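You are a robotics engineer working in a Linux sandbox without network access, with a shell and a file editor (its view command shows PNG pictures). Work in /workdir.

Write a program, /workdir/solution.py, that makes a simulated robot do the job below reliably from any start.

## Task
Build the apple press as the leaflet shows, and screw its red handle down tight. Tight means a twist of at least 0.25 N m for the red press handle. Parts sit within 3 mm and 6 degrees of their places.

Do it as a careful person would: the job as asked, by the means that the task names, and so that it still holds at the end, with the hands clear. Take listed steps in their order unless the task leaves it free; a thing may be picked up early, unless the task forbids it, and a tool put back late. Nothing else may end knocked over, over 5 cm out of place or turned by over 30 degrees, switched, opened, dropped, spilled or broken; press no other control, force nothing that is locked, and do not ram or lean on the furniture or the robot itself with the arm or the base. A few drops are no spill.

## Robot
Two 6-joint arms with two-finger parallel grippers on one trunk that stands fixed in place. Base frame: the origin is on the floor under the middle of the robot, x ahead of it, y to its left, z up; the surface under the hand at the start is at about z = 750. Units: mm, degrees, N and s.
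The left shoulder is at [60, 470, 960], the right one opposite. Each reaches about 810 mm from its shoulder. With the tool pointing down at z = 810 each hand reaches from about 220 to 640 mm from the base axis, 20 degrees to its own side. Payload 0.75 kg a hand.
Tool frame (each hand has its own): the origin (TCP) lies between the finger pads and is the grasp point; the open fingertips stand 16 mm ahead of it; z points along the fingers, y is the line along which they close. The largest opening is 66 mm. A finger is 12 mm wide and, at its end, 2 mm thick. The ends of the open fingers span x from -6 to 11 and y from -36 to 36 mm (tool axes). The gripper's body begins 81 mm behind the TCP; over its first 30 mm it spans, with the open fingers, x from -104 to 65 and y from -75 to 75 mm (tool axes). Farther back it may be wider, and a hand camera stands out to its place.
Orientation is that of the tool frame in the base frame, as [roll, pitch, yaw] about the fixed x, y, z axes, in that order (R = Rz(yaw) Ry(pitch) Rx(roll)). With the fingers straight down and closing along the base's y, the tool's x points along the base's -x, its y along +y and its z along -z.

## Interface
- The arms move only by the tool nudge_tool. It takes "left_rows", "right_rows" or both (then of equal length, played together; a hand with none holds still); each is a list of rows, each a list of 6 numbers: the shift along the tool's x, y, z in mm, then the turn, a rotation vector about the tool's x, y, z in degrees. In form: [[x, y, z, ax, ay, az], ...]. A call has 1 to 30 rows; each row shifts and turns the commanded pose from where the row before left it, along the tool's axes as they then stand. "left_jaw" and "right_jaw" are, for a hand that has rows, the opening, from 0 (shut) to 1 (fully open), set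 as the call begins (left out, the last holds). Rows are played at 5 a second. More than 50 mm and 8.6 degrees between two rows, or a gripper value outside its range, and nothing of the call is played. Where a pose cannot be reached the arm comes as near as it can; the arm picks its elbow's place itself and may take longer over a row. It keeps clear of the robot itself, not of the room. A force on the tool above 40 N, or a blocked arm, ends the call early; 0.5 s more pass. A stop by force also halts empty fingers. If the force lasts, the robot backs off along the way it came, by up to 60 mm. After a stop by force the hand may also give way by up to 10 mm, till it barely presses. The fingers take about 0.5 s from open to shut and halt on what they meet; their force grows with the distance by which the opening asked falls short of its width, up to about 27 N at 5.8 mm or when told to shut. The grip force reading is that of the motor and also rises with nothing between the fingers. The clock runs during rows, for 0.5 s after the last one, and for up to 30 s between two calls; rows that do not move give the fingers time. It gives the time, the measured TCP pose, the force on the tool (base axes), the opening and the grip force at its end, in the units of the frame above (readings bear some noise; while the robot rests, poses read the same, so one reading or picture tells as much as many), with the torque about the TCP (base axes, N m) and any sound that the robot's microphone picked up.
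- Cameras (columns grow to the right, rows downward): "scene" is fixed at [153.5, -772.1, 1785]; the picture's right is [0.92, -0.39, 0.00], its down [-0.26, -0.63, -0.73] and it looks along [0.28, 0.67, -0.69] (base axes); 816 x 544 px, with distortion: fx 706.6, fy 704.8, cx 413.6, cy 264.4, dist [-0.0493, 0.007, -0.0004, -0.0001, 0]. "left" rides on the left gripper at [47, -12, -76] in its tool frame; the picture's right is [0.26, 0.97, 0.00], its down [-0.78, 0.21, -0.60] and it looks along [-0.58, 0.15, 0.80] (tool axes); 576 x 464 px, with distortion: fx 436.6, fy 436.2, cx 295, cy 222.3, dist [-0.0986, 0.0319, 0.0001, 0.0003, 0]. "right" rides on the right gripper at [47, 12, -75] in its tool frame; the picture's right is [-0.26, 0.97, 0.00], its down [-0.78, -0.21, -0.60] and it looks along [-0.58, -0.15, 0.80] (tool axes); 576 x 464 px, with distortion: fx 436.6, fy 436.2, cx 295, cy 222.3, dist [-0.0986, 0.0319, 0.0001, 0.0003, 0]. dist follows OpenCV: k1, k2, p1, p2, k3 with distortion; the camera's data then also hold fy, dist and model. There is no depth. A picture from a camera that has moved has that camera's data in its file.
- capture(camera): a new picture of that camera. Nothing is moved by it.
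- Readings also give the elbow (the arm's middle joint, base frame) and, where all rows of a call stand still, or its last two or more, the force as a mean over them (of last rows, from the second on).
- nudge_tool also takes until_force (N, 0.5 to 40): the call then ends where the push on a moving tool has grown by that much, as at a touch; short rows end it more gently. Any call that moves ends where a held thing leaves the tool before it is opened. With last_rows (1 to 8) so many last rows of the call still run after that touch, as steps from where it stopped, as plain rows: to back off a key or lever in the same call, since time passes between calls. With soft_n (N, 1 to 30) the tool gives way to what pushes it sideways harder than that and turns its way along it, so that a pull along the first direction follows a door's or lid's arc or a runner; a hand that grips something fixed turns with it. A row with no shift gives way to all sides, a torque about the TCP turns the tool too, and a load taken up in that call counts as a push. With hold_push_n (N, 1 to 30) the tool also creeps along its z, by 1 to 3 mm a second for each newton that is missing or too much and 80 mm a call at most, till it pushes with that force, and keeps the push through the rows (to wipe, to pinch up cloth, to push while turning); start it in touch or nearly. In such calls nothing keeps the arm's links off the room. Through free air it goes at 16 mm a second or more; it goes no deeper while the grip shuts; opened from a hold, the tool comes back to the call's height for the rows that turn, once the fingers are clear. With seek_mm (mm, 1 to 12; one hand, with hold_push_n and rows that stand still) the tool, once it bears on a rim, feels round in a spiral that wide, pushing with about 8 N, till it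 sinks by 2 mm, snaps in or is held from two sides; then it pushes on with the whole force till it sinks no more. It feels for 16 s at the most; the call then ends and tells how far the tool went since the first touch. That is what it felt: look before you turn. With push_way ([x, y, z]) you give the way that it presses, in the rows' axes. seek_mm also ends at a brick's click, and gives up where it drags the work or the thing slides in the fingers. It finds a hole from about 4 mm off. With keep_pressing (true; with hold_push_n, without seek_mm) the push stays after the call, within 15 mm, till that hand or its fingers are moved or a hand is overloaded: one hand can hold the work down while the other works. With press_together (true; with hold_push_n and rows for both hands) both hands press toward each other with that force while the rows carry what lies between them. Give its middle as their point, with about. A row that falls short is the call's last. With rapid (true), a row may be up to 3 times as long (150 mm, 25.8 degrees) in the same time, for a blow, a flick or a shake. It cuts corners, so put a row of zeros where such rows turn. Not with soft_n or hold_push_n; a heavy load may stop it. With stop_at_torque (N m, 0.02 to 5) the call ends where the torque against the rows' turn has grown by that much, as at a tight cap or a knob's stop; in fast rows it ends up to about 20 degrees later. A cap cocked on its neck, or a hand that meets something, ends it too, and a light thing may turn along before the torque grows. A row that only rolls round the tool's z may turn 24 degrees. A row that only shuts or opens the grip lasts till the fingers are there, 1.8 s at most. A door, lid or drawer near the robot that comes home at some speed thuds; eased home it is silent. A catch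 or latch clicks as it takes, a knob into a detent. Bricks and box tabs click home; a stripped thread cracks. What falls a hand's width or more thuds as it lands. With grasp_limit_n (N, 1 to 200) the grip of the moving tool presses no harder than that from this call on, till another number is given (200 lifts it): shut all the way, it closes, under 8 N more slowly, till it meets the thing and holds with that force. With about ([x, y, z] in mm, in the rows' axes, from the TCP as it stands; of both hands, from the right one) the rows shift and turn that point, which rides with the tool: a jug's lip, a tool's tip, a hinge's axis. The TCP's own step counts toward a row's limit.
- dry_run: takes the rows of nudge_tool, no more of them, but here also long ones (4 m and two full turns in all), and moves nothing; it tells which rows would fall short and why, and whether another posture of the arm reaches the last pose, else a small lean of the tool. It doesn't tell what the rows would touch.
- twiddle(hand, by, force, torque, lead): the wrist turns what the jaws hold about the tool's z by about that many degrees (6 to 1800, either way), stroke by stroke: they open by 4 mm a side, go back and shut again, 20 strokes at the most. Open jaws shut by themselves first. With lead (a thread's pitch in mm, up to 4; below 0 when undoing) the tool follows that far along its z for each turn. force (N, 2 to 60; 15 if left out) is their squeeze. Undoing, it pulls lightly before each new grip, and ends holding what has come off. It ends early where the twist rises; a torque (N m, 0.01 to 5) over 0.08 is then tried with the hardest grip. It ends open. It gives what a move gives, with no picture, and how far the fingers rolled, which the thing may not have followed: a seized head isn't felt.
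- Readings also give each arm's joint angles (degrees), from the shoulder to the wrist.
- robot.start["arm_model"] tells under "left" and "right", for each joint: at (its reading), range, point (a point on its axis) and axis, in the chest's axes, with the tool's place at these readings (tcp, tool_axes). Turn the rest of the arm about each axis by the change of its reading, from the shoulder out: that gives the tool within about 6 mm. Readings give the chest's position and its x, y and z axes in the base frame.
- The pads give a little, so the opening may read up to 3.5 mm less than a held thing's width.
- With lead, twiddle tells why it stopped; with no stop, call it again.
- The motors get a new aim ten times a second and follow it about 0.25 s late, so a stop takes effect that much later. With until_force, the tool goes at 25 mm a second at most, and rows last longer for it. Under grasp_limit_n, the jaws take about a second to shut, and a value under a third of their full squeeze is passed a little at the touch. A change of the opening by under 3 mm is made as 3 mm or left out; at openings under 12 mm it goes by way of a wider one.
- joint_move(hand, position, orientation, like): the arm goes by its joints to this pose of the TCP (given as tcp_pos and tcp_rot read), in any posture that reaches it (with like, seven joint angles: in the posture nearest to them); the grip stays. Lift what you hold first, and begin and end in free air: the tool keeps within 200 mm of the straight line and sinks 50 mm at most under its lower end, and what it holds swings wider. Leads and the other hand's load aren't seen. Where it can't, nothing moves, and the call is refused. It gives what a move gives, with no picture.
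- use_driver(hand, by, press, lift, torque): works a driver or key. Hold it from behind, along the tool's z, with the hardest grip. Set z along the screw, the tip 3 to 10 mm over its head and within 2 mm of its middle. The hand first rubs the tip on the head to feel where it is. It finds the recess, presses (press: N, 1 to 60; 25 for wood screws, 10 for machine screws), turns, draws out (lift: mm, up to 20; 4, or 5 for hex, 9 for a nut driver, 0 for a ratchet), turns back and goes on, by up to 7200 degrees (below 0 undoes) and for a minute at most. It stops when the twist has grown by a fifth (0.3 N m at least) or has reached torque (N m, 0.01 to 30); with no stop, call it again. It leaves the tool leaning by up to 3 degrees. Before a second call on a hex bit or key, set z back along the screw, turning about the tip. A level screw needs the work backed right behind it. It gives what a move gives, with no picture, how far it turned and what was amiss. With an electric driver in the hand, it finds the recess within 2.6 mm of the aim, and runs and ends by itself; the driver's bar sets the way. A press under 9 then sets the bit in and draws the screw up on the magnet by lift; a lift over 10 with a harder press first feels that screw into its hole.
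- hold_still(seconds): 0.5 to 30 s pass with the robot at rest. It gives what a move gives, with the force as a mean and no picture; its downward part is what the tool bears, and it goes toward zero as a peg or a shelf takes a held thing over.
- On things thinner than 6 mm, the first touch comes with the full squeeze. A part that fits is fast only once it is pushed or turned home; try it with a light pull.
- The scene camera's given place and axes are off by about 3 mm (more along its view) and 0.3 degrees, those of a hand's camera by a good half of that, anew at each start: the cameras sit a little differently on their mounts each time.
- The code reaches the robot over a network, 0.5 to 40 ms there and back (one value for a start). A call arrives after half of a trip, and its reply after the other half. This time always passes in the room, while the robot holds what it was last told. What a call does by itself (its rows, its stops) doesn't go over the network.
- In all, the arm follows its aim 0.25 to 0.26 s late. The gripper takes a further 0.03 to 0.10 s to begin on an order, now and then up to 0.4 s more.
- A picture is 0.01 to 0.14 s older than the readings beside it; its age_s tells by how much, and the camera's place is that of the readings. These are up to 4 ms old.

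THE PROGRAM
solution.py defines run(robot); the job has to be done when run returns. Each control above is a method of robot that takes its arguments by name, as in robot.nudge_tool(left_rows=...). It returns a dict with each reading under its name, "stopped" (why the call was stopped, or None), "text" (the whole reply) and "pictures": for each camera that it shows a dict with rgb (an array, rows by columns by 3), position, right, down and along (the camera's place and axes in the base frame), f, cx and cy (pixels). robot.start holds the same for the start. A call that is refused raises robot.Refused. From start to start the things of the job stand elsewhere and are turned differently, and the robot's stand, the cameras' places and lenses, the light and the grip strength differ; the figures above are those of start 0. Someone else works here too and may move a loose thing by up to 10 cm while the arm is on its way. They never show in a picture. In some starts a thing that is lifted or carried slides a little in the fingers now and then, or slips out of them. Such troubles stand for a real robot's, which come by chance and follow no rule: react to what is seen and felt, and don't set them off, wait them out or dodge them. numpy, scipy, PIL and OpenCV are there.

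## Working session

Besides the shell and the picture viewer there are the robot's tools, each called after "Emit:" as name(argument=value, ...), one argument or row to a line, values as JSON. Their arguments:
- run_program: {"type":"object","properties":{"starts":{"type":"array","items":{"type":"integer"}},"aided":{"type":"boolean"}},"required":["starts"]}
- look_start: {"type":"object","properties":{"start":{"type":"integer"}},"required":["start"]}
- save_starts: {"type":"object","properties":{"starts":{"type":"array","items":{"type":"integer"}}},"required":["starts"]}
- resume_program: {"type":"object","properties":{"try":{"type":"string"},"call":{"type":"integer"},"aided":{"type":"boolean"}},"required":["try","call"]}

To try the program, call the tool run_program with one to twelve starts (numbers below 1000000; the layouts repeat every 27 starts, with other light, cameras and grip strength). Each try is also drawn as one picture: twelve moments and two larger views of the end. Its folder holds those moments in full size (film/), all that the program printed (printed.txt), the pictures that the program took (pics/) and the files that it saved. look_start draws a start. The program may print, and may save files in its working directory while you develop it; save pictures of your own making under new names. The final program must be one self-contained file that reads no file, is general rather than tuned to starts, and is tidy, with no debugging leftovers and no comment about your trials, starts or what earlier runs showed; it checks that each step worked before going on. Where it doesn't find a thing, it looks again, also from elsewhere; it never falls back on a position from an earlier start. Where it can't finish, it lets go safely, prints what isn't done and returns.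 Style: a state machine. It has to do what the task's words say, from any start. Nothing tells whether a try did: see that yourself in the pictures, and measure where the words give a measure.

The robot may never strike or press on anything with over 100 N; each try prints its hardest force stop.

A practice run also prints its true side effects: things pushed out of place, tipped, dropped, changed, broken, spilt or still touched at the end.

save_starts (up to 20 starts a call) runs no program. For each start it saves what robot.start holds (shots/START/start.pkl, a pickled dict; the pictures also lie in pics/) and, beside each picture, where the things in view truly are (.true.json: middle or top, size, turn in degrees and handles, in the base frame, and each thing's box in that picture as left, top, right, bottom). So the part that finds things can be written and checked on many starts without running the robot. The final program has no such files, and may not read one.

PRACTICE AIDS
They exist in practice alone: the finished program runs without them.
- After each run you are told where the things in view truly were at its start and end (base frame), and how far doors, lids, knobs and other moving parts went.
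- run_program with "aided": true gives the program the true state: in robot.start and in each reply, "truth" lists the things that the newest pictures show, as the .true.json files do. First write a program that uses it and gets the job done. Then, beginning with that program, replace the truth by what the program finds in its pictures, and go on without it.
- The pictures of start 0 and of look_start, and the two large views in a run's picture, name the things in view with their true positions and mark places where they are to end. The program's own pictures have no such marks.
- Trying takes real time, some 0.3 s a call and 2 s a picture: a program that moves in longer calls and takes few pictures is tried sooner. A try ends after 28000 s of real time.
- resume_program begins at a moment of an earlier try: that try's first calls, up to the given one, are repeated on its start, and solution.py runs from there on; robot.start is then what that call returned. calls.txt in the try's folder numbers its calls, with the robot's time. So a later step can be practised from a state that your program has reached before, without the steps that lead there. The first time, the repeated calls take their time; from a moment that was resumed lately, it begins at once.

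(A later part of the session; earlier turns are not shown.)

```bash
cd /workdir && cat src/e_belief.py src/f_arm.py
```

```text
# ---------------------------------------------------------------- what is known of the world

class Belief:
    """A Kalman filter over the arms' hidden errors and the poses of cameras and things."""

    def __init__(self):
        self.P, self.nodes = np.zeros((0, 0)), []

    def add(self, node, spread):
        n = len(self.P)
        self.P = np.pad(self.P, (0, len(spread)))
        self.P[n:, n:] = np.diag(np.square(spread))
        self.nodes.append(node)
        return np.arange(n, len(self.P))

    def fade(self, rows, keep, spread):
        """Some errors keep a share of their values and take on new ones of this spread."""
        self.P[rows] *= np.reshape(keep, (-1, 1))
        self.P[:, rows] *= keep
        self.P[rows, rows] += np.square(spread)

    def relative(self, node, to):
        """The pose of node in the frame of another, and how it depends on the errors."""
        T = inv(to.pose()) @ node.pose()
        return T, node.sensitivity() - adjoint(inv(T)) @ to.sensitivity()

    def spread(self, node, to):
        H = self.relative(node, to)[1]
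        return H @ self.P @ H.T

    def learn(self, H, prior, fit):
        gain = self.P @ H.T @ inv(prior)
        self.P -= gain @ (prior - inv(inv(prior) + fit.information)) @ gain.T
        self.P = (self.P + self.P.T) / 2
        change = gain @ fit.off
        for node in self.nodes:
            node.correct(change[node.rows])


class Thing:
    """A part or a camera. Its pose T is given in its parent: a thing, an arm or, if None, the room."""

    def __init__(self, belief, name):
        self.belief, self.name, self.kind = belief, name, KINDS.get(name)
        self.parent, self.T, self.seated = None, None, False
        self.rows = belief.add(self, np.zeros(6))

    def put(self, parent, T, spread, frame=np.eye(4)):
        self.parent, self.T = parent, T
        self.belief.fade(self.rows, 0.0, 0.0)
        self.loosen(spread, frame)

    def lose(self):
        """Forgets the pose; gives the place where the thing was last believed to be."""
        at = self.pose()[:3, 3]
        self.parent = self.T = None
        return at

    def loosen(self, spread, frame=np.eye(4)):
        """Adds to the doubt about the pose; spread is meant in a frame that is given in the thing's own."""
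        root = adjoint(frame) * spread
        self.belief.P[np.ix_(self.rows, self.rows)] += root @ root.T

    def pose(self):
        return self.T if self.parent is None else self.parent.pose() @ self.T

    def sensitivity(self):
        if self.parent is None:
            H = np.zeros((6, len(self.belief.P)))
        else:
            H = adjoint(inv(self.T)) @ self.parent.sensitivity()
        H[:, self.rows] += np.eye(6)
        return H

    def correct(self, change):
        if self.T is not None:
            self.T = self.T @ small(change)


# ---------------------------------------------------------------- moving an arm

class Trouble(Exception):
    """A step did not work; the text says why."""


class Lag:
    """How far each joint comes to rest beyond its aim: sag and friction, kept up to date by the readings."""
    SAG = np.array([0, 0.165, 0.11, 0.6, 0.55, 0.6])
    FRICTION, DRAG = np.array([0.13, 0.1, 0.05, 0.2, 0.15, 0.15]), np.array([0, 0.105, 0.085, 0, 0, 0])
    STIFFNESS = np.array([0.75, 4.6, 4.0, 0.18, 0.65, 0.18])
    SCATTER = np.array([0.06, 0.11, 0.14, 0.1, 0.12, 0.1])

    def __init__(self):
        self.trim = np.zeros((6, 2))
        self.P = self.SCATTER[:, None, None] ** 2 * np.diag([4.0, 1.0])

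    def at(self, own, load, ways):
        """The lag under the torques of the arm's own weight and of a load, for joints that move these ways."""
        friction = self.FRICTION + self.DRAG * np.abs(own + load) + self.trim[:, 1]
        return self.SAG * own + load / self.STIFFNESS + self.trim[:, 0] - ways * friction

    def learn(self, missed, ways, moved):
        drift = np.minimum(0.5 + np.abs(moved) / 8, 3)
        self.P += self.SCATTER[:, None, None] ** 2 * drift[:, None, None] * np.diag([1.0, 0.03])
        if np.abs(missed).max() < 1.5:
            H = np.c_[np.abs(ways), -ways]
            PH = (self.P @ H[..., None])[..., 0]
            gain = PH / ((PH * H).sum(axis=1) + self.SCATTER ** 2)[:, None]
            self.trim += gain * missed[:, None]
            self.P -= gain[:, :, None] * PH[:, None]


class Arm:
    """One arm. The true joint angles are the read ones plus errors that the belief estimates."""
    OFFSET, FLEX = (0.7, 0.7, 0.9, 1.6, 1.3, 4.0), (0.01, 0.03, 0.06, 0.3, 0.3, 0.5)
    PLAY, WOBBLE = (0.01, 0.01, 0.01, 0.04, 0.04, 0.12), (0.02, 0.03, 0.025, 0.08, 0.07, 0.08)
    STILL = np.array([0.05, 0.12, 0.09, 0.12, 0.11, 0.2])
    HEAVY = 8.4

    def __init__(self, side, robot, belief, on_reply):
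        self.side, self.robot, self.belief, self.on_reply = side, robot, belief, on_reply
        self.rows = belief.add(self, np.r_[self.OFFSET, self.FLEX, self.PLAY, self.WOBBLE])
        self.errors = np.zeros((4, 6))
        self.errors[1, 3:], self.errors[2, 5] = (0.25, 0.15, 0.3), 0.1
        self.camera = Thing(belief, side)
        self.camera.put(self, MOUNTS[side], (1.5, 1.2, 1.5, 0.18, 0.18, 0.18))
        self.held = self.read = self.order = None
        self.lag, self.strained = Lag(), False
        self.take(robot.start)

    def take(self, reply):
        """Takes in a reading; the tool's pose sharpens the rounded joint angles."""
        side = self.side
        q = np.delete(reply[side + '_joint angles'], 2) * SIGNS[side]
        tool = pose(reply[side + '_tcp_pos'], Rotation.from_euler('xyz', reply[side + '_tcp_rot'], True).as_matrix())
        links = frames(side, q)
        J, weights = jacobian(links), np.array([100.0] * 3 + [625.0] * 3)
        q = q + np.linalg.solve(J.T * weights @ J + 625 * np.eye(6), J.T * weights @ twist(inv(links[5]) @ tool))
        if self.read is not None:
            keep = np.exp(-np.abs(q - self.read) / 4)
            self.errors[3] *= keep
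            self.belief.fade(self.rows[18:], keep, np.sqrt(1 - keep ** 2) * self.WOBBLE)
        self.read, self.opening = q, reply[side + '_gripper_width']
        self.torque = np.array(reply[side + '_wrist_torque'])
        self.causes = self.causes_at(q)
        self.correct(np.zeros(24))

    def torques(self, q):
        """The joints' torques from the arm's own weight, and those from what it holds."""
        links = frames(self.side, q)
        load = [] if self.held is None else [(5, apply(self.held.T, self.held.kind.core.mean(axis=0)), self.held.kind.kg)]
        return gravity_torques(links, MASSES), gravity_torques(links, load)

    def causes_at(self, q):
        torques = sum(self.torques(q))
        return np.array([np.ones(6), torques - [0, 6, 3.3, 0, 0, 0], np.tanh(torques / 0.03), np.ones(6)])

    def correct(self, change):
        self.errors += change.reshape(4, 6)
        self.q = self.read + (self.errors * self.causes).sum(axis=0)
        self.links = frames(self.side, self.q)

    def doubt(self):
        """Allows for the arm having shifted in its joints."""
        self.belief.fade(self.rows[18:], np.ones(6), np.full(6, 0.3))

    def pose(self):
        return self.links[5]

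    def sensitivity(self):
        H = np.zeros((6, len(self.belief.P)))
        H[:, self.rows] = np.tile(jacobian(self.links), 4) * self.causes.ravel()
        return H

    def bodies(self, q=None, opening=None):
        """The arm as (shape, pose) pairs, fingers first."""
        links = self.links if q is None else frames(self.side, q)
        half = (self.opening if opening is None else opening) / 2
        return ([(shape, links[5] @ shift(y=sign * half)) for sign, shape in FINGERS.items()]
                + [(shape, links[k]) for k, shape in LINK_SHAPES.items()])

    def slack(self, q):
        return slack(q - self.errors[0] * [1, 1, 0, 1, 0, 1])

    def orders(self, path):
        """The aims that lead along a path of true joint angles, and each joint's last way."""
        at, order, ways, orders = self.read, None if self.strained else self.order, np.zeros(6), []
        for q in path:
            errors = self.errors * self.causes_at(q)
            q = q - errors[:3].sum(axis=0) - errors[3] * np.exp(-np.abs(q - self.q) / 4)
            moves = np.abs(q - at) > self.STILL
            ways = np.where(moves, np.sign(q - at), ways)
            aim = q - self.lag.at(*self.torques(q), ways)
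            order, at = aim if order is None else np.where(moves, aim, order), np.where(moves, q, at)
            orders.append(order)
        return orders, ways

    def call(self, control, order, ways, **arguments):
        """Calls a control that ends at this aim. ways is None if the hand may then bear on something."""
        before = self.read
        reply = getattr(self.robot, control)(**arguments)
        self.on_reply(reply)
        self.order, self.strained = None if reply['stopped'] else order, ways is None
        if ways is not None and not reply['stopped']:
            self.lag.learn(self.read - order - self.lag.at(*self.torques(self.read), ways), ways, self.read - before)
        return reply['stopped']

    def swing(self, goal):
        """Goes by the joints through free air. Stretched out, the shoulder has strength for short legs only."""
        legs = np.linspace(self.q, goal, int(abs(goal[1] - self.q[1]) / 4) + 2)
        heavy = [sum(self.torques(q))[1] > self.HEAVY for q in legs] + [True]
        for k in range(1, len(legs)):
            stopped = (heavy[k] or heavy[k + 1]) and self.leg(legs[k])
            if stopped:
                raise Trouble(f'the {self.side} arm was stopped: {stopped}')

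    def leg(self, q, splits=2):
        """One joint move; in halves if the robot finds no way."""
        orders, ways = self.orders([q])
        order = np.clip(orders[0], LOWEST - 8 * (LOWEST > 0) + 0.5, HIGHEST - 0.5)
        T = tool_at(self.side, order)
        angles = Rotation.from_matrix(T[:3, :3]).as_euler('xyz', degrees=True)
        try:
            return self.call('joint_move', order, ways, hand=self.side, position=T[:3, 3].tolist(),
                             orientation=angles.tolist(), like=np.insert(order * SIGNS[self.side], 2, 0).tolist())
        except self.robot.Refused:
            if not splits:
                raise
            return self.leg(0.55 * self.q + 0.45 * q, splits - 1) or self.leg(q, splits - 1)

    def play(self, orders, ways=None, **options):
        """Sends aims as rows, with more between those that lie far apart, 30 to a call."""
        aims, orders = np.array([self.order, *orders]), []
        for a, b in zip(aims, aims[1:]):
            way = twist(inv(tool_at(self.side, a)) @ tool_at(self.side, b))
            orders += list(np.linspace(a, b, int(max(norm(way[:3]) / 40, norm(way[3:]) / 7.5)) + 2)[1:])
        for first in range(0, len(orders), 30):
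            part = orders[first:first + 30]
            tools = tool_at(self.side, np.array([self.order] + part))
            options[self.side + '_rows'] = [twist(inv(A) @ B).tolist() for A, B in zip(tools, tools[1:])]
            stopped = self.call('nudge_tool', part[-1], ways if first + 30 >= len(orders) else None, **options)
            if stopped:
                return stopped
        return None

    def follow(self, path):
        """Goes at an even pace through postures in free air."""
        self.anchor()
        orders, ways = self.orders(path)
        stopped = self.play(orders + orders[-1:], ways)
        if stopped:
            raise Trouble(f'the {self.side} arm was stopped: {stopped}')

    def anchor(self):
        """After a stop the motors' aim is unknown; this sets it to where the arm is."""
        if self.order is None:
            self.leg(self.q)
        if self.order is None:
            raise Trouble(f'the {self.side} arm is blocked')

    def glide(self, *targets, step=10.0, push=0.0, free=True, **options):
        """Takes the tool along straight lines, then presses down with push newtons; free: it touches nothing."""
        self.anchor()
        path, start = [self.q], self.pose()
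        for target in targets:
            way = twist(inv(start) @ target)
            n = int(max(norm(way[:3]) / step, norm(way[3:]) / min(step, 7.0))) + 1
            for k in range(1, n + 1):
                path.append(joints_like(self.side, blend(start, target, k / n), path[-1]))
            start = target
        if self.slack(np.array(path[1:])).min() < -4:
            raise Trouble(f'the {self.side} arm cannot follow a straight line here')
        orders, ways = self.orders(path[1:])
        if push:
            links = frames(self.side, path[-1])
            torques = jacobian(links)[:3].T @ -links[5][2, :3] * push / RAD / 1000
            orders += [orders[-1] + share * torques / Lag.STIFFNESS for share in (0.5, 1)]
        return self.play(orders + orders[-1:], ways if free and not push else None, **options)

    def miss(self, target, point=(0, 0, 0)):
        """How far a point of the tool is from where it would be at target; height and turns count less."""
        off = apply(self.pose(), point) - apply(target, point)
        return max(norm(off[:2]), abs(off[2]) / 2, norm(twist(inv(target) @ self.pose())[3:]))

    def settle(self, *targets, within, point=(0, 0, 0)):
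        """Glides through free air and corrects till the tool is within so many mm of the last target."""
        for attempt in range(5):
            if self.miss(targets[-1], point) < within * (1 + attempt / 8):
                return
            stopped = self.glide(*targets)
            if stopped:
                raise Trouble(f'the {self.side} arm was stopped: {stopped}')
            targets = targets[-1:]

    def roll(self, frame, start, end, **options):
        """Rolls the tool about the z axis of a frame; gives the twist (N m) that it then bears against the roll."""
        stopped = self.glide(*[frame @ turn('z', a) for a in np.linspace(start, end, 5)[1:]], free=False, **options)
        borne = -self.torque @ self.pose()[:3, 2]
        if stopped and borne < options['stop_at_torque'] * 0.7:
            raise Trouble(f'the {self.side} hand was stopped as it turned: {stopped}')
        return borne

    def jaws(self, opening):
        self.anchor()
        strained = self.strained
        self.play([self.order] * 2, **{self.side + '_jaw': min(opening / WIDEST, 1.0)})
        self.strained = strained or not opening
```

```bash
cd /workdir && cat src/g_bench.py
```

```text
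# ---------------------------------------------------------------- the bench: looking and keeping clear

PARTS = ['pan', 'floor'] + ['stave'] * 12 + ['hoop', 'piston', 'washer', 'handle']
PARKS = [np.array([waist, -64, 156, 0, 38, 0.0]) for waist in (0, -65, 65)]
PLATFORM = Shape().solid(box(-400, 208, -620, 620, 600, 838))
for x, y, _ in SHOULDERS.values():
    PLATFORM.solid(circle(78, 800, 8) + (x, y, 0), circle(78, 925, 8) + (x, y, 0))
TABLE_TOP = Shape().solid(box(200, 1100, -900, 900, -200, 0))
LEAFLET = Shape().solid(box(190, 500, -600, 130, -MAT, 0), box(290, 500, -600, 130, 280, 281))
NEXT_TABLE = Shape().solid(box(-210, 600, 580, 1100, -MAT, 95))
MARGIN, TABLE_EDGE = 20.0, -200.0
IN_SLOT = (0.4, 0.4, 0.4, 1.0, 0.8, 1.2)


class Bench:
    """The arms, cameras and things, as far as they are known."""

    def __init__(self, robot):
        self.robot, self.belief, self.rng = robot, Belief(), np.random.default_rng(0)
        self.arms = [Arm(side, robot, self.belief, self.take) for side in ('left', 'right')]
        self.left, self.right = self.arms
        self.lenses = {name: Picture(data) for name, data in robot.start['pictures'].items()}
        self.casts = {name: np.zeros(2) for name in self.lenses}
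        self.scene = Thing(self.belief, 'scene')
        self.scene.put(None, self.lenses['scene'].told, (3, 3, 5, 0.3, 0.3, 0.3))
        self.top, self.mat, self.stand, self.rack = (Thing(self.belief, name) for name in ('top', 'mat', 'stand', 'rack'))
        self.top.put(None, shift(z=TABLE + MAT), (0, 0, 3, 0.05, 0.05, 0))
        self.parts = [Thing(self.belief, name) for name in PARTS]
        self.pan, self.floor, *self.staves, self.hoop, self.piston, self.washer, self.handle = self.parts

    def take(self, reply):
        for arm in self.arms:
            arm.take(reply)

    def other(self, arm):
        return self.right if arm is self.left else self.left

    def things(self, but=()):
        return [thing for thing in [self.mat, self.stand, self.rack] + self.parts
                if thing.T is not None and thing not in but]

    def vacant(self, parent, but=None):
        """The holes of the rack, or the slots of the floor, in which no stave stands."""
        feet = [stave.pose()[:3, 3] for stave in self.staves if stave.parent is parent and stave is not but]
        return [T for T in (HOLES if parent is self.rack else SLOTS)
                if all(norm(foot - (parent.pose() @ T)[:3, 3]) > 10 for foot in feet)]

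    # ------------------------------------------------------------ looking

    def shoot(self, camera):
        """A picture, its colours balanced by the mat or, before that is found, by its brightest parts."""
        self.take(self.robot.hold_still(seconds=0.5))
        picture = Picture(self.robot.capture(camera=camera.name)['pictures'][camera.name])
        hues = picture.hues()
        if self.mat.T is None:
            light = picture.smooth.sum(axis=2)
            self.casts[camera.name] = np.median(hues[light >= np.percentile(light, 85)], axis=0)
        else:
            casts = hues.reshape(-1, 2)[::7] - MAT_HUE
            casts = casts[norm(casts - self.casts[camera.name], axis=1) < 0.1]
            if len(casts) > hues.size / 14 * 0.15:
                self.casts[camera.name] = np.median(casts, axis=0)
        picture.cast = self.casts[camera.name]
        return picture

    def covers(self, view, but=(), bodies=None):
        """What may hide a thing, in the frame of a camera (view: room to camera)."""
        if bodies is None:
            bodies = self.left.bodies() + self.right.bodies()
        found = [(thing.kind.shape, view @ thing.pose(), 0.6) for thing in self.things(but)]
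        for shape, T in bodies:
            if shape.distance(inv(view @ T)[None, :3, 3])[0] > 4:
                found.append((shape, view @ T, 1.2))
        return found

    def prior(self, camera, thing):
        """A thing's pose in a camera, its sensitivity and its spread, with a floor for the shapes' faults."""
        T, H = self.belief.relative(thing, camera)
        at = adjoint(inv(T)) @ adjoint(pose(apply(T, thing.kind.shape.middle)))
        floor = np.square(np.r_[np.array([0.5, 0.5, 2.0]) * max(0.25, norm(T[:3, 3]) / 1000), 0.25, 0.25, 0.1])
        slender = np.diag([0, 0, 0, 0, 0, 9.0 * (thing.name == 'stave')])
        return T, H, H @ self.belief.P @ H.T + at @ np.diag(floor) @ at.T + slender

    def fit(self, picture, camera, thing):
        T, _, prior = self.prior(camera, thing)
        return search(picture, thing.kind.shape, T, prior, self.covers(inv(camera.pose()), [thing]), self.rng)

    def measure(self, picture, camera, thing, least=0.55, fewest=16):
        """Fits a thing where it is believed to be, and learns from a good fit."""
        fit = self.fit(picture, camera, thing)
        fit.good = fit.count >= fewest and fit.score >= least and fit.surprise < 40
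        if fit.good:
            self.belief.learn(*self.prior(camera, thing)[1:], fit)
        return fit

    def adopt(self, picture, camera, thing, found):
        """Learns from a thing that has just been put where a fit found it."""
        T, H, prior = self.prior(camera, thing)
        fit = Fit(picture, thing.kind.shape, T, prior, self.covers(inv(camera.pose()), [thing]), found.T, (1.5, 1, 1))
        if fit.count:
            self.belief.learn(H, prior, fit)

    def look(self, camera):
        """Takes a picture and sets the camera's pose right by the fixed things in it."""
        picture = self.shoot(camera)
        for mark in [part for part in (self.pan, self.floor) if part.seated] + [self.rack, self.stand]:
            if mark.T is not None and len(self.contour(picture, camera.pose(), mark)) > 70:
                fit = self.measure(picture, camera, mark, 0.62)
                if fit.score > 0.7 and not fit.good and camera.parent:
                    camera.parent.doubt()
                    self.measure(picture, camera, mark, 0.7)
        return picture

    def contour(self, lens, eye, thing, W=None, bodies=None):
        view = inv(eye)
        return Contour(lens, thing.kind.shape, view @ (thing.pose() if W is None else W),
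                       self.covers(view, [thing], bodies))

    # ------------------------------------------------------------ keeping clear

    def obstacles(self, but=()):
        found = [(PLATFORM, np.eye(4))] + [(thing.kind.shape, shift(z=-1.5 * (thing is self.mat)) @ thing.pose())
                                           for thing in self.things(but)]
        if self.mat.T is None:
            return found + [(TABLE_TOP, shift(x=100, z=TABLE + MAT + SPINDLE))]
        mat = self.mat.pose()
        return found + [(TABLE_TOP, shift(z=mat[2, 3] - MAT - 1.5)), (LEAFLET, mat), (NEXT_TABLE, mat)]

    @staticmethod
    def gaps(points, radii, obstacles, most=30.0):
        """For each row of balls, the least distance to the obstacles, up to most."""
        least = np.full(len(points), most)
        lows, highs = points - (radii + most)[:, None], points + (radii + most)[:, None]
        for shape, T in obstacles:
            corners = apply(T, shape.corners)
            low, high = corners.min(axis=0), corners.max(axis=0)
            rows = np.flatnonzero(((highs.max(axis=1) > low) & (lows.min(axis=1) < high)).all(axis=1))
            i, j = np.nonzero(((highs[rows] > low) & (lows[rows] < high)).all(axis=2))
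            for first in range(0, len(i), 20000):
                a, b = rows[i[first:first + 20000]], j[first:first + 20000]
                np.minimum.at(least, a, shape.distance(apply(inv(T), points[a, b])) - radii[b])
        return least

    def clearance(self, arm, q, obstacles, opening=None, held=None, most=30.0):
        """The least distance of the arm, and of what it holds, from the obstacles at each posture."""
        links, half = frames(arm.side, q), (arm.opening if opening is None else opening) / 2
        skin = [points + (0, sign * half, 0) for sign, points in FINGER_SKINS.items()]
        if held is not None:
            skin.append(apply(held.T, held.kind.skin))
        sets = [(5, np.pad(np.vstack(skin), ((0, 0), (0, 1))))] + [(k, np.array(b, float)) for k, b in BALLS.items()]
        points = np.concatenate([apply(links[:, k], balls[:, :3]) for k, balls in sets], axis=1)
        return self.gaps(points.astype(np.float32), np.concatenate([b[:, 3] for _, b in sets]), obstacles, most)

    def route(self, arm, goal, direct=True):
        """Postures to go through, straight by the joints from each to the next; None if there are none."""
        obstacles = self.obstacles([arm.held]) + self.other(arm).bodies()

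        def room(q):
            return self.clearance(arm, q, obstacles, held=arm.held)

        def passable(a, b):
            sweep = np.abs(b - a) @ np.array([750, 750, 520, 240, 240, 140]) * RAD
            q = np.linspace(a, b, int(sweep / 24) + 3)
            p, gaps = tool_at(arm.side, q)[:, :3, 3], room(q)
            need = np.minimum(gaps[0] - 2 + 0.2 * norm(p - p[0], axis=1), gaps[-1] - 2 + 0.2 * norm(p - p[-1], axis=1))
            bulge = norm(p - np.linspace(p[0], p[-1], len(p)), axis=1).max()
            return (gaps >= np.minimum(need, MARGIN)).all() and bulge < 170 and p[:, 2].min() > p[[0, -1], 2].min() - 35

        nodes, verdicts = [arm.q, goal], {} if direct else {(0, 1): False}
        for attempt in range(8):
            while True:
                steps = np.array(nodes)[:, None] - np.array(nodes)
                cost = norm(steps * [1.5, 1.5, 1.2, 0.4, 0.5, 0.25], axis=2) + 15
                for (a, b), verdict in verdicts.items():
                    cost[a, b] = cost[b, a] = cost[a, b] * (0.8 if verdict else 0)
                before, chain = dijkstra(cost, indices=0, return_predecessors=True)[1], [1]
                if before[1] < 0 or len(verdicts) > 40 * (attempt + 1):
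                    break
                while chain[0] != 0:
                    chain.insert(0, before[chain[0]])
                for edge in (tuple(sorted(pair)) for pair in zip(chain, chain[1:])):
                    if edge not in verdicts:
                        verdicts[edge] = passable(nodes[edge[0]], nodes[edge[1]])
                    if not verdicts[edge]:
                        break
                else:
                    return [nodes[k] for k in chain[1:]]
            nodes += [q for q in self.detours(arm, goal, attempt) if arm.slack(q) > 0 and room(q[None])[0] > MARGIN]
        return None

    def detours(self, arm, goal, attempt):
        """Postures that a route may go by: above and behind its ends, and drawn back between them."""
        for end in (arm.q, goal):
            T = tool_at(arm.side, end)
            if attempt == 0:
                ways = [shift(z=70) @ T, shift(z=150) @ T @ shift(z=-30), T @ shift(z=-70)]
            else:
                ways = [pose(self.rng.normal(0, 50, 3) + 80 * UP) @ T @ shift(z=-40) for _ in range(3)]
            yield from (joints_like(arm.side, way, end) for way in ways)
        for share in (0, 0.5, 1):
            q = arm.q + share * (goal - arm.q) + self.rng.normal(0, 8, 6) * min(attempt, 3)
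            yield q + np.r_[0, (np.array([-30, 105]) - q[1:3]) * self.rng.uniform(0.4, 1), 0, 0, 0]

    def lane(self, arm, goal):
        """Postures that carry a held part to a goal, low and away from the table's edge; None if there are none."""
        part, mat = arm.held, self.mat.pose()
        middle = apply(part.T, part.kind.shape.middle)
        a, b = apply(arm.pose(), middle), apply(tool_at(arm.side, goal), middle)
        stations = np.linspace(0, 1, int(max(norm((b - a)[:2]) / 22, np.abs(goal - arm.q).max() / 12)) + 2)
        levels = np.union1d([a[2], b[2]], np.arange(min(a[2], b[2]), max(a[2], b[2]) + 130, 22))
        grid = np.meshgrid(stations, np.arange(-88, 89, 22), levels, indexing='ij')
        along, aside, z = (axis.reshape(-1, 1) for axis in grid)
        points = np.c_[(a + along * (b - a) + aside * unit(np.cross(UP, b - a)))[:, :2], z]
        first, last = (np.argmin(norm(points - end, axis=1) + np.abs(along[:, 0] - s)) for s, end in enumerate((a, b)))
        like = arm.q + along * (goal - arm.q)
        tools = tool_at(arm.side, like)
        tools[:, :3, 3] = points - tools[:, :3, :3] @ middle
        q = joints_like(arm.side, tools, like)
        room, gaps = arm.slack(q), np.full(len(q), -99.0)
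        able = room >= min(2, room[first], room[last])
        gaps[able] = self.clearance(arm, q[able], self.obstacles([part]) + self.other(arm).bodies(), held=part, most=26)
        needs = [gaps[end] - 2 + 0.25 * norm((points - points[end])[:, :2], axis=1) for end in (first, last)]
        able &= gaps >= np.minimum(np.min(needs, axis=0), 12)
        risk = (1 + (points[:, 2] - mat[2, 3]) / 80 + np.maximum(0, 1 - (points[:, 0] - mat[0, 3] - TABLE_EDGE) / 110) * 6
                + 3 * ((26 - gaps) / 12) ** 2)
        i, j = cKDTree(np.argwhere(np.ones(grid[0].shape))).query_pairs(1, p=np.inf, output_type='ndarray').T
        joined = able[i] & able[j] & (np.abs(q[i] - q[j]).max(axis=1) < 30)
        i, j = i[joined], j[joined]
        costs = csr_matrix(((norm(points[i] - points[j], axis=1) + 6) * (risk[i] + risk[j]), (i, j)), (len(q), len(q)))
        before, chain = dijkstra(costs, False, last, True)[1], [first]
        while before[chain[-1]] >= 0:
            chain.append(before[chain[-1]])
        return q[chain[1:]] if chain[-1] == last else None

    def travel(self, arm, goal, ahead=()):
        """Takes an arm through free air to a posture. The other arm, if empty, makes way, also for the postures ahead."""
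        other = self.other(arm)
        if self.clearance(arm, np.array([goal, *ahead]), other.bodies(), WIDEST, arm.held).min() < MARGIN + 5 and not other.held:
            self.park(other)
        if np.abs(goal - arm.q).max() < 0.5:
            return
        for attempt in range(2 * bool(arm.held)):
            lane = self.lane(arm, goal)
            if lane is not None:
                return arm.follow(lane)
            self.park(other)
        for attempt in range(3):
            route = self.route(arm, goal, direct=not attempt)
            if route is None and not self.parked(other) and not other.held:
                self.park(other)
                route = self.route(arm, goal)
            try:
                for q in route or ():
                    arm.swing(q)
            except self.robot.Refused:
                continue
            if route:
                return
        raise Trouble(f'no free way for the {arm.side} arm')

    def parked(self, arm):
        return arm.q[1] < -50

    def park(self, arm, rank=None):
        """Folds an arm up; with rank 0, 1, ... the way that leaves the scene camera its best, next best, ... view."""
        def hidden(q):
            spots = np.stack(np.meshgrid(np.arange(260, 720, 30), np.arange(-380, 720, 30), [TABLE]), -1).reshape(-1, 3)
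            eye = self.scene.T[:3, 3]
            return np.any([shape.hides(apply(inv(T), eye), apply(inv(T), spots), 5) for shape, T in arm.bodies(q)], 0).sum()

        if rank is not None:
            self.travel(arm, sorted(PARKS, key=hidden)[rank])
        elif not self.parked(arm):
            goal = np.r_[np.clip(arm.q[0], -30, 30), -55, 145, arm.q[3:]]
            if self.clearance(arm, goal[None], self.obstacles([arm.held]), held=arm.held)[0] < 28 or abs(goal[4]) > 70:
                goal = PARKS[0]
            self.travel(arm, goal)

    # ------------------------------------------------------------ where to look from

    def outlooks(self, arm, point, distances, downs, avoid=()):
        """Free postures in which a hand's camera faces a point, and what it costs to go to each."""
        around, down, roll = (a.ravel() + self.rng.uniform(-4, 4) for a in np.meshgrid(
            np.arange(0, 360, 15.0), downs, np.arange(0, 360, 30.0)))
        aims = pose(point) @ turn('z', around) @ turn('y', 90 + down) @ turn('z', roll)
        tools = np.concatenate([aims @ shift(z=-d) @ turn('x', 2.0) @ inv(arm.camera.T) for d in distances])
        q = np.concatenate([joints_for(arm.side, tools, flip) for flip in (False, True)])
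        q = self.rng.permutation(q[(arm.slack(q) > 4) & (np.abs(q[:, 3]) < 120)])[:260]
        q = q[self.clearance(arm, q, self.obstacles() + list(avoid), WIDEST) > MARGIN + 6] if len(q) else q
        strain = [max(0, arm.torques(posture)[0][1] - arm.HEAVY) for posture in q]
        return q, norm((q - arm.q) * [1, 1, 1, 0.5, 0.5, 0.3], axis=1) ** 0.5 / 40 + 0.8 * np.array(strain)

    def viewpoint(self, arm, cases, distances, avoid=(), unlike=()):
        """The posture from which a hand's camera tells most.

        cases are (thing, its pose, the other arm's bodies then); avoid are more bodies to keep
        clear of; unlike are earlier postures to differ from.
        """
        middle = np.mean([apply(W, thing.kind.shape.middle) for thing, W, _ in cases], axis=0)
        avoid = list(avoid) + [body for _, _, bodies in cases for body in bodies]
        q, costs = self.outlooks(arm, middle, distances, (22, 36, 50, 64, 78), avoid)
        if not len(q):
            return None
        if self.clearance(arm, arm.q[None], self.obstacles() + avoid, WIDEST)[0] > MARGIN + 6:
            q, costs = np.vstack([arm.q, q]), np.r_[0, costs]
        for earlier in unlike:
            costs += 2.5 * np.exp(-(norm(q[:, 3:] - earlier[3:], axis=1) / 90) ** 2)
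            costs += 1.5 * np.exp(-(norm(tool_at(arm.side, q)[:, :3, 3] - tool_at(arm.side, earlier)[:3, 3], axis=1) / 110) ** 2)
        known = {thing: inv(self.belief.P[np.ix_(thing.rows, thing.rows)] * (thing.parent in self.arms) + np.eye(6) * 2)
                 for thing, _, _ in cases}
        order = np.argsort(costs + 0.4 * self.rng.random(len(q)) * (costs > 0))[:45]
        for k in order:
            eye, fingers = tool_at(arm.side, q[k]) @ arm.camera.T, arm.bodies(q[k], WIDEST)[:2]
            for thing, W, bodies in cases:
                across = self.contour(self.lenses[arm.side], eye, thing, W, fingers + bodies).across
                information = across.T @ across / Fit.NOISE ** 2 / max(1.0, len(across) / 60)
                spread = np.diag(inv(information * (len(across) > 20) + known[thing]))
                costs[k] += np.log(spread @ [1, 1, 0.5, 0.4, 0.4, 0.4 * (thing.kind.period != ROUND)] + 0.15) / len(cases)
                costs[k] -= 0.4 * np.log(len(across) + 10) / len(cases)
        return q[order[costs[order].argmin()]]

    def view(self, arm, thing, distances, unlike=()):
        """Takes a hand's camera to a good view of a thing; False if it has none."""
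        q = self.viewpoint(arm, [(thing, thing.pose(), [])], distances, unlike=unlike)
        if q is not None:
            self.visit(arm, q)
        return q is not None

    def nearer(self, point):
        return min(self.arms, key=lambda arm: norm(point - SHOULDERS[arm.side]))

    def overlook(self, point, distances=(280, 340)):
        """Takes the nearer hand's camera steeply over a point, and gives it; None if it cannot get there."""
        arm = self.nearer(point)
        q, costs = self.outlooks(arm, point, distances, (56, 68, 80))
        if not len(q):
            return None
        if norm((self.other(arm).pose()[:3, 3] - point)[:2]) < 200:
            self.park(self.other(arm))
        self.visit(arm, q[(costs + 0.3 * self.rng.random(len(q))).argmin()])
        return arm.camera

    def visit(self, arm, q, opening=WIDEST, ahead=()):
        """Takes an empty hand to a posture; its jaws close before the way and open after it."""
        self.open(arm, min(opening, arm.opening))
        self.travel(arm, q, ahead)
        self.open(arm, opening)

    def open(self, arm, opening):
        if abs(arm.opening - opening) > 2:
            arm.jaws(opening)
```

```bash
cd /workdir && cat src/h_find.py src/i_plan.py
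```

```text
# ---------------------------------------------------------------- finding things

ROOM = np.array([220.0, 820, -480, 800])
SCAN_TURNS = {'mat': [0], 'stand': range(0, 90, 10), 'full rack': range(0, 180, 6), 'floor': (0, 10, 20),
              'handle': range(0, 180, 15)}
TOPPLED = {'stave': [turn('y', 90), turn('x', 90)], 'piston': [turn('y', 111.8)], 'washer': [turn('y', 90)],
           'handle': [turn('x', 90), turn('y', 173)], 'pan': [turn('x', 180)], 'floor': [turn('x', 164)]}
LIKE_TURNS = {'pan': range(0, 360, 4), 'floor': (0, 30, 60)}


class Finder:
    """Finds things whose place is not known, and how they lie."""

    def __init__(self, bench):
        self.bench = bench

    def area(self, near=None, reach=130.0):
        """The part of the table in which to look: all of it till the mat is known, then round the mat and near."""
        area = ROOM
        if self.bench.mat.T is not None:
            corners = apply(self.bench.mat.pose(), self.bench.mat.kind.shape.corners)[:, :2]
            area = np.c_[corners.min(axis=0) - (40, 120), corners.max(axis=0) + 120].ravel()
        if near is None:
            return area
        return np.clip(np.repeat(near[:2], 2) + reach * np.array([-1, 1, -1, 1]), area[[0, 0, 2, 2]] - [0, -9] * 2,
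                       area[[1, 1, 3, 3]] - [9, 0] * 2)

    def flat(self, W):
        """Whether a thing at this pose stands upright at the level of the mat."""
        return tilt_of(W) < 3 and abs(W[2, 3] - self.bench.top.T[2, 3]) < 7

    def rests(self, thing, name, toppled):
        """The ways in which a thing may lie, as poses over the room's origin."""
        ways = [turn('z', yaw) for yaw in SCAN_TURNS.get(name, [0])]
        for way in TOPPLED.get(name, []) if toppled else []:
            way = shift(z=-apply(way, thing.kind.shape.corners)[:, 2].min()) @ way
            ways += [turn('z', yaw) @ way for yaw in range(0, 180 if name in ('stave', 'washer') else 360, 12)]
        rests = [self.bench.top.pose() @ way for way in ways]
        if thing.T is not None and not self.flat(thing.pose()):
            rests.append(shift(*-thing.pose()[:2, 3]) @ thing.pose())
        return rests

    def spot(self, picture, camera, thing, area, toppled=False, least=0.95):
        """Scans an area of a picture for a thing, and takes in its pose if it is there."""
        bench, view = self.bench, inv(camera.pose())
        name = 'full rack' if thing is bench.rack else thing.name
        kind = KINDS[name]
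        others = bench.covers(view, [thing])
        paint = picture.paint(kind.colour, [body for body in others if body[0].radius < 400])
        found = []
        for merit, W in scan(picture, view, kind, self.rests(thing, name, toppled), area, paint, others, bench.rng)[:3]:
            if merit > 0.62 and not any(best > merit + 0.3 for best, _, _ in found):
                fit, flat = self.settle(picture, view, kind, W, others)
                fit = self.orient(picture, kind, fit, LIKE_TURNS.get(name, ()), others)
                if fit.count >= 16:
                    found.append((fit.score + 0.5 * picture.share(paint, apply(fit.T, kind.core)), fit, flat))
        merit, fit, flat = max(found, key=lambda place: place[0], default=(0, None, None))
        if merit < least:
            return False
        T = inv(bench.top.pose()) @ camera.pose() @ fit.T
        if flat and self.flat(camera.pose() @ fit.T):
            thing.put(bench.top, shift(*T[:2, 3]) @ turn('z', yaw_of(T)), (20, 20, 0.25, 0.2, 0.2, 8))
        else:
            thing.put(bench.top, T, (20, 20, 5, 5, 5, 8))
        if name == 'full rack':
            self.fill_rack()
        bench.adopt(picture, camera, thing, fit)
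        return True

    def review(self, picture, camera, near, but):
        """Checks the loose parts round a place; True if one of them is found to have been moved."""
        moved = False
        for part in self.bench.parts:
            if part is not but and part.parent in (self.bench.top, self.bench.mat):
                was = part.pose()[:3, 3]
                if norm((was - near)[:2]) < 170 + part.kind.shape.radius and not self.bench.measure(picture, camera, part).good:
                    self.spot(picture, camera, part, self.area(was), least=1.15)
                    moved = moved or norm(part.pose()[:3, 3] - was) > 6
        return moved

    def tour(self, near=None):
        """Pictures of the table, each with its camera: of a likely place, then of all, then of piece by piece."""
        bench = self.bench
        area = self.area()
        spots = [np.array([x, y, TABLE]) for x in np.arange(area[0] + 80, area[1] - 60, 150)
                 for y in np.arange(area[2] + 130, area[3] - 60, 160)]
        if near is not None:
            near = np.r_[near[:2], TABLE]
            spots = [near] + sorted(spots + [near], key=lambda spot: norm(spot - near))
        for k, spot in enumerate(spots):
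            if k == (near is not None):
                for rank in range(2):
                    for arm in bench.arms:
                        bench.park(arm, rank)
                    yield bench.shoot(bench.scene), bench.scene
            camera = bench.overlook(spot)
            if camera:
                yield bench.look(camera), camera

    def fill_rack(self):
        for stave, hole in zip(self.bench.staves, HOLES):
            stave.put(self.bench.rack, hole, IN_SLOT)

    def leanings(self, kind, W):
        """The ways in which a part near W may hang over the mat's edge."""
        mat = self.bench.mat
        if mat.T is None or not kind.holds:
            return
        T, size = inv(mat.pose()) @ W, mat.kind.shape.corners.max(axis=0)
        for axis in (0, 1):
            out = np.eye(3)[axis] * np.sign(T[axis, 3])
            if T[:3, 3] @ out > size[axis] - 22:
                for tilt in (0, 7, 14, 22, 32, 44):
                    L = small(np.r_[0, 0, 0, tilt * np.cross(UP, out)]) @ (turn('z', yaw_of(T)) if tilt_of(T) < 50 else pose(R=T[:3, :3]))
                    yield mat.pose() @ shift(*T[:2, 3], -MAT - apply(L, kind.shape.corners)[:, 2].min()) @ L

    def settle(self, picture, view, kind, W, others):
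        """The best fit of a thing found near W, and whether it stands flat on the mat."""
        def attempt(V, spread):
            return search(picture, kind.shape, view @ V, np.diag(np.square(spread)), others, self.bench.rng)

        best, flat, mat = attempt(W, (3, 3, 1.5, 0.6, 0.6, 6) if self.flat(W) else (3, 3, 3, 4, 4, 4)), True, self.bench.mat
        eye, seen = inv(view)[:3, 3], apply(W, kind.shape.middle)
        for V in self.leanings(kind, W):
            middle = apply(V, kind.shape.middle)
            V = pose(eye + (seen - eye) * (middle[2] - eye[2]) / (seen[2] - eye[2]) - middle) @ V
            if tilt_of(V) < 50 and unit(eye - middle) @ V[:3, 2] < 0.2:
                continue
            fit = attempt(V, (4, 4, 2, 4, 4, 8))
            sunk = -mat.kind.shape.distance(apply(inv(view @ mat.pose()) @ fit.T, kind.shape.corners)).min()
            if fit.count >= 16 and fit.merit - 0.03 * max(0, sunk - 1.5) > best.merit + 0.05 * flat:
                best, flat = fit, False
        return best, flat

    @staticmethod
    def orient(picture, kind, fit, turns, others):
        """Of the turns that leave a part looking much the same, the one that fits best."""
        def support(degrees):
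            contour = Contour(picture, kind.shape, fit.T @ turn('z', degrees), others)
            return (contour.offsets(2.0)[1] - 0.5).sum() if len(contour) else -np.inf

        if not turns or fit.count < 16:
            return fit
        T = fit.T @ turn('z', max(turns, key=support))
        return Fit(picture, kind.shape, T, np.diag(np.square([2, 2, 1, 0.5, 0.5, 4])), others, T)


# ---------------------------------------------------------------- choosing grasps

BACK_OFF, LIFT, HOVER = 45.0, 36.0, 18.0
ANGLES = np.arange(0, 360, 15.0)


class Place:
    """Where a part is to go: a pose in a parent, the turns about its axis that do as well,
    and the heights above it at which the part must be in line."""

    def __init__(self, parent, T, spins, gates, rise=None, final=False):
        self.parent, self.T, self.spins, self.gates, self.final = parent, T, np.array(spins), gates, final
        self.rise = gates[0] + HOVER if rise is None else rise

    def pose(self):
        return self.parent.pose() @ self.T

    def spun(self, degrees):
        return Place(self.parent, self.T @ turn('z', degrees), [0], self.gates, self.rise, self.final)


class Move:
    """One part taken by one arm to one place."""

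    def __init__(self, arm, part, hold, opening, postures, place, merit):
        self.arm, self.part, self.opening = arm, part, opening
        self.grasp, self.width, self.drop = hold.T, hold.width, hold.drop
        self.pick_posture, self.place_posture = postures
        self.place, self.merit = place, merit


def approach_opening(width, tight):
    return width + 9 if tight else min(WIDEST, max(width + 20, 40))


def release_opening(width):
    return max(width + 4.5, 13.0)


class Planner:
    """Rates each way to hold a part, where it lies and where it goes, by reach and clearance."""

    def __init__(self, bench):
        self.bench = bench

    def rate(self, arm, part, holds, W, rise, angles, opening, dropping=False):
        """Merits [angle, hold] of holding the part at the pose W, and the postures to do so."""
        obstacles = self.bench.obstacles([part])
        grasps = np.array([shift(z=hold.drop * dropping) @ hold.T for hold in holds])
        tools = (W @ turn('z', ANGLES)[:, None] @ grasps)[:, :, None]
        q = joints_for(arm.side, np.broadcast_to(tools, tools.shape[:2] + (2, 4, 4)), np.array([False, True]))
        ways = [tools @ shift(z=-s * BACK_OFF) for s in (0.2, 0.55, 1)] + [shift(z=s * rise) @ tools for s in (0.3, 0.65, 1)]
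        path = np.stack([q] + [joints_like(arm.side, way, q) for way in ways], axis=3)
        room = arm.slack(path).min(axis=3)
        steady = np.abs(np.nan_to_num(path - q[..., None, :])).max(axis=(3, 4)) < 50
        merits = np.where((room > 2) & steady & angles[:, None, None], np.minimum(room, 16) / 4, -np.inf)
        merits -= np.nan_to_num(np.abs(q[..., 3])) / 90
        best = merits.argmax(axis=2)[..., None]
        merits = np.take_along_axis(merits, best, 2)[..., 0]
        path = np.take_along_axis(path, best[..., None, None], 2)[:, :, 0]
        widths = np.array([hold.width for hold in holds])
        for width in set(widths):
            able = np.isfinite(merits) & (widths == width)
            if able.any():
                itself = self.bench.clearance(arm, path[able][:, :4].reshape(-1, 6), [(part.kind.shape, W)], opening(width), most=4)
                gaps = self.bench.clearance(arm, path[able].reshape(-1, 6), obstacles, opening(width), most=6)
                gaps = gaps.reshape(-1, 7).min(axis=1)
                fits = (gaps > 0.8) & (itself.reshape(-1, 4).min(axis=1) > 0.8)
                merits[able] += np.where(fits, 4 * np.log(np.maximum(gaps, 0.1) / 6) / 2, -np.inf)
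        return merits, path[:, :, 0]

    def picks(self, arm, part, W, tight=False):
        return self.rate(arm, part, part.kind.holds, W, LIFT, ANGLES % part.kind.sides == 0,
                         lambda width: approach_opening(width, tight)) + (tight,)

    def drops(self, arm, part, place):
        angles = np.isin(ANGLES, (place.spins[:, None] + ANGLES[ANGLES % part.kind.sides == 0]) % 360)
        return self.rate(arm, part, part.kind.holds, place.pose(), place.rise, angles, release_opening, True)

    def pair(self, arm, part, place, picks, drops):
        """The best move from ratings at both ends; None if no hold does for both."""
        spins = place.spins
        merits = np.array([picks[0] + np.roll(drops[0], -round(spin / 15), axis=0) for spin in spins])
        merits += [hold.merit for hold in part.kind.holds] + 0.3 * self.bench.rng.random(merits.shape)
        s, a, k = np.nonzero(np.isfinite(merits))
        if not len(s):
            return None
        grasps = turn('z', ANGLES[a]) @ np.array([hold.T for hold in part.kind.holds])[k]
        first, last = picks[1][a, k], drops[1][(a + np.round(spins[s] / 15).astype(int)) % len(ANGLES), k]
        halfway = tool_at(arm.side, (first + last) / 2) @ inv(grasps)
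        tumble = np.arccos(np.clip(halfway[:, 2, 2], -1, 1)) / RAD
        merits = merits[s, a, k] - tumble * (0.015 + part.kind.kg / 3) - np.abs(first - last).max(axis=1) / 150
        n = merits.argmax()
        hold = part.kind.holds[k[n]]._replace(T=grasps[n])
        return Move(arm, part, hold, approach_opening(hold.width, picks[2]), (first[n], last[n]),
                    place.spun(spins[s[n]]), merits[n] + 0.8)

    def onward(self, move, places):
        """How a move can go on to the first of these places that the part, as it now sits in the fingers, can reach."""
        arm, part = move.arm, move.part
        hold = Hold(inv(part.T), move.width + 1.5, 0.0, move.drop)
        for place in places:
            merits, postures = self.rate(arm, part, [hold], place.pose(), place.rise, np.isin(ANGLES, place.spins),
                                         release_opening, True)
            merits = merits[:, 0] - np.nan_to_num(np.abs(postures[:, 0] - arm.q).max(axis=1)) / 40
            a = merits.argmax()
            if np.isfinite(merits[a]):
                return Move(arm, part, hold._replace(width=move.width), move.opening, (None, postures[a, 0]),
                            place.spun(ANGLES[a]), merits[a])
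        return None

    def stages(self, part):
        """Places where a part can be put down for the other hand, the handiest first."""
        bench = self.bench
        if part.name == 'stave':
            staves = [stave.pose()[:3, 3] for stave in bench.staves if stave.T is not None]
            places = [Place(bench.rack, T, (0, 180), [RACK + 4]) for T in HOLES]
            places = [place for place in places if norm(staves - place.pose()[:3, 3], axis=1).min() > 20]
        else:
            corners = part.kind.shape.corners
            corners = corners[ConvexHull(corners[:, :2]).vertices] * [1, 1, 0] + 6 * UP
            edge = bench.mat.kind.shape.corners.max(axis=0) - 0.6 * corners[:, 1].max() - 15
            spots = np.array([shift(x, y) for x in np.arange(-edge[0], edge[0], 15) for y in np.arange(-edge[1], edge[1], 15)])
            others = [(thing.kind.shape, thing.pose()) for thing in bench.things([part, bench.mat])] + [(PLATFORM, np.eye(4))]
            points = np.vstack([corners, corners * [0.5, 0.5, 1]])
            free = np.array([bench.gaps(apply(bench.mat.pose() @ spots @ turn('z', spin), points), np.zeros(len(points)), others, 13) > 12
                             for spin in (ANGLES if part.kind.period != ROUND else [0])])
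            free = np.broadcast_to(free, (len(ANGLES), len(spots))).T
            places = [Place(bench.mat, T, ANGLES[spins], [5.0]) for T, spins in zip(spots, free) if spins.mean() > 0.45]
            if part in (bench.hoop, bench.piston):
                places += [Place(bench.rack, shift(0, y, RACK), ANGLES, [5.0]) for y in (67.5, 22.5, -22.5)]
        places.sort(key=lambda place: max(norm(place.pose()[:3, 3] - at) for at in SHOULDERS.values()))
        apart = []
        for place in places:
            if all(norm(place.T[:3, 3] - kept.T[:3, 3]) > 40 for kept in apart):
                apart.append(place)
        return apart[:6]

    def plan(self, parts, seat):
        """The next move towards getting one of these like parts to its seat."""
        bench, fitter = self.bench, self.bench.left
        parts = sorted(parts, key=lambda part: norm(part.pose()[:3, 3] - SHOULDERS['left']))
        drops = self.drops(fitter, parts[0], seat)
        moves = []
        for tight in (False, True):
            moves += [self.pair(fitter, part, seat, self.picks(fitter, part, part.pose(), tight), drops) for part in parts[:3]]
            moves = [move for move in moves if move]
            if any(move.merit > 2.5 for move in moves):
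                return max(moves, key=lambda move: move.merit)
        for move in self.relays(parts[-1], seat, drops):
            moves.append(move)
            if max(move.merit for move in moves) > 3 - len(moves) / 2:
                break
        if not moves:
            raise Trouble(f'no way to take the {parts[0].name} to its place')
        return max(moves, key=lambda move: move.merit)

    def relays(self, part, seat, drops):
        """Moves that put a part down where the left hand can take it to its seat."""
        fitter = self.bench.left
        for tight, arm in itertools.product((False, True), self.bench.arms[::-1]):
            picks = self.picks(arm, part, part.pose(), tight)
            for stage in self.stages(part) if np.isfinite(picks[0]).any() else ():
                there = self.drops(arm, part, stage)
                for spins in stage.spins[::3, None] if part is self.bench.pan else [stage.spins]:
                    stage.spins = spins
                    first = self.pair(arm, part, stage, picks, there)
                    then = first and self.pair(fitter, part, seat, self.picks(fitter, part, first.place.pose()), drops)
                    if then:
                        first.merit = min(first.merit, then.merit) - 2.5
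                        yield first
```

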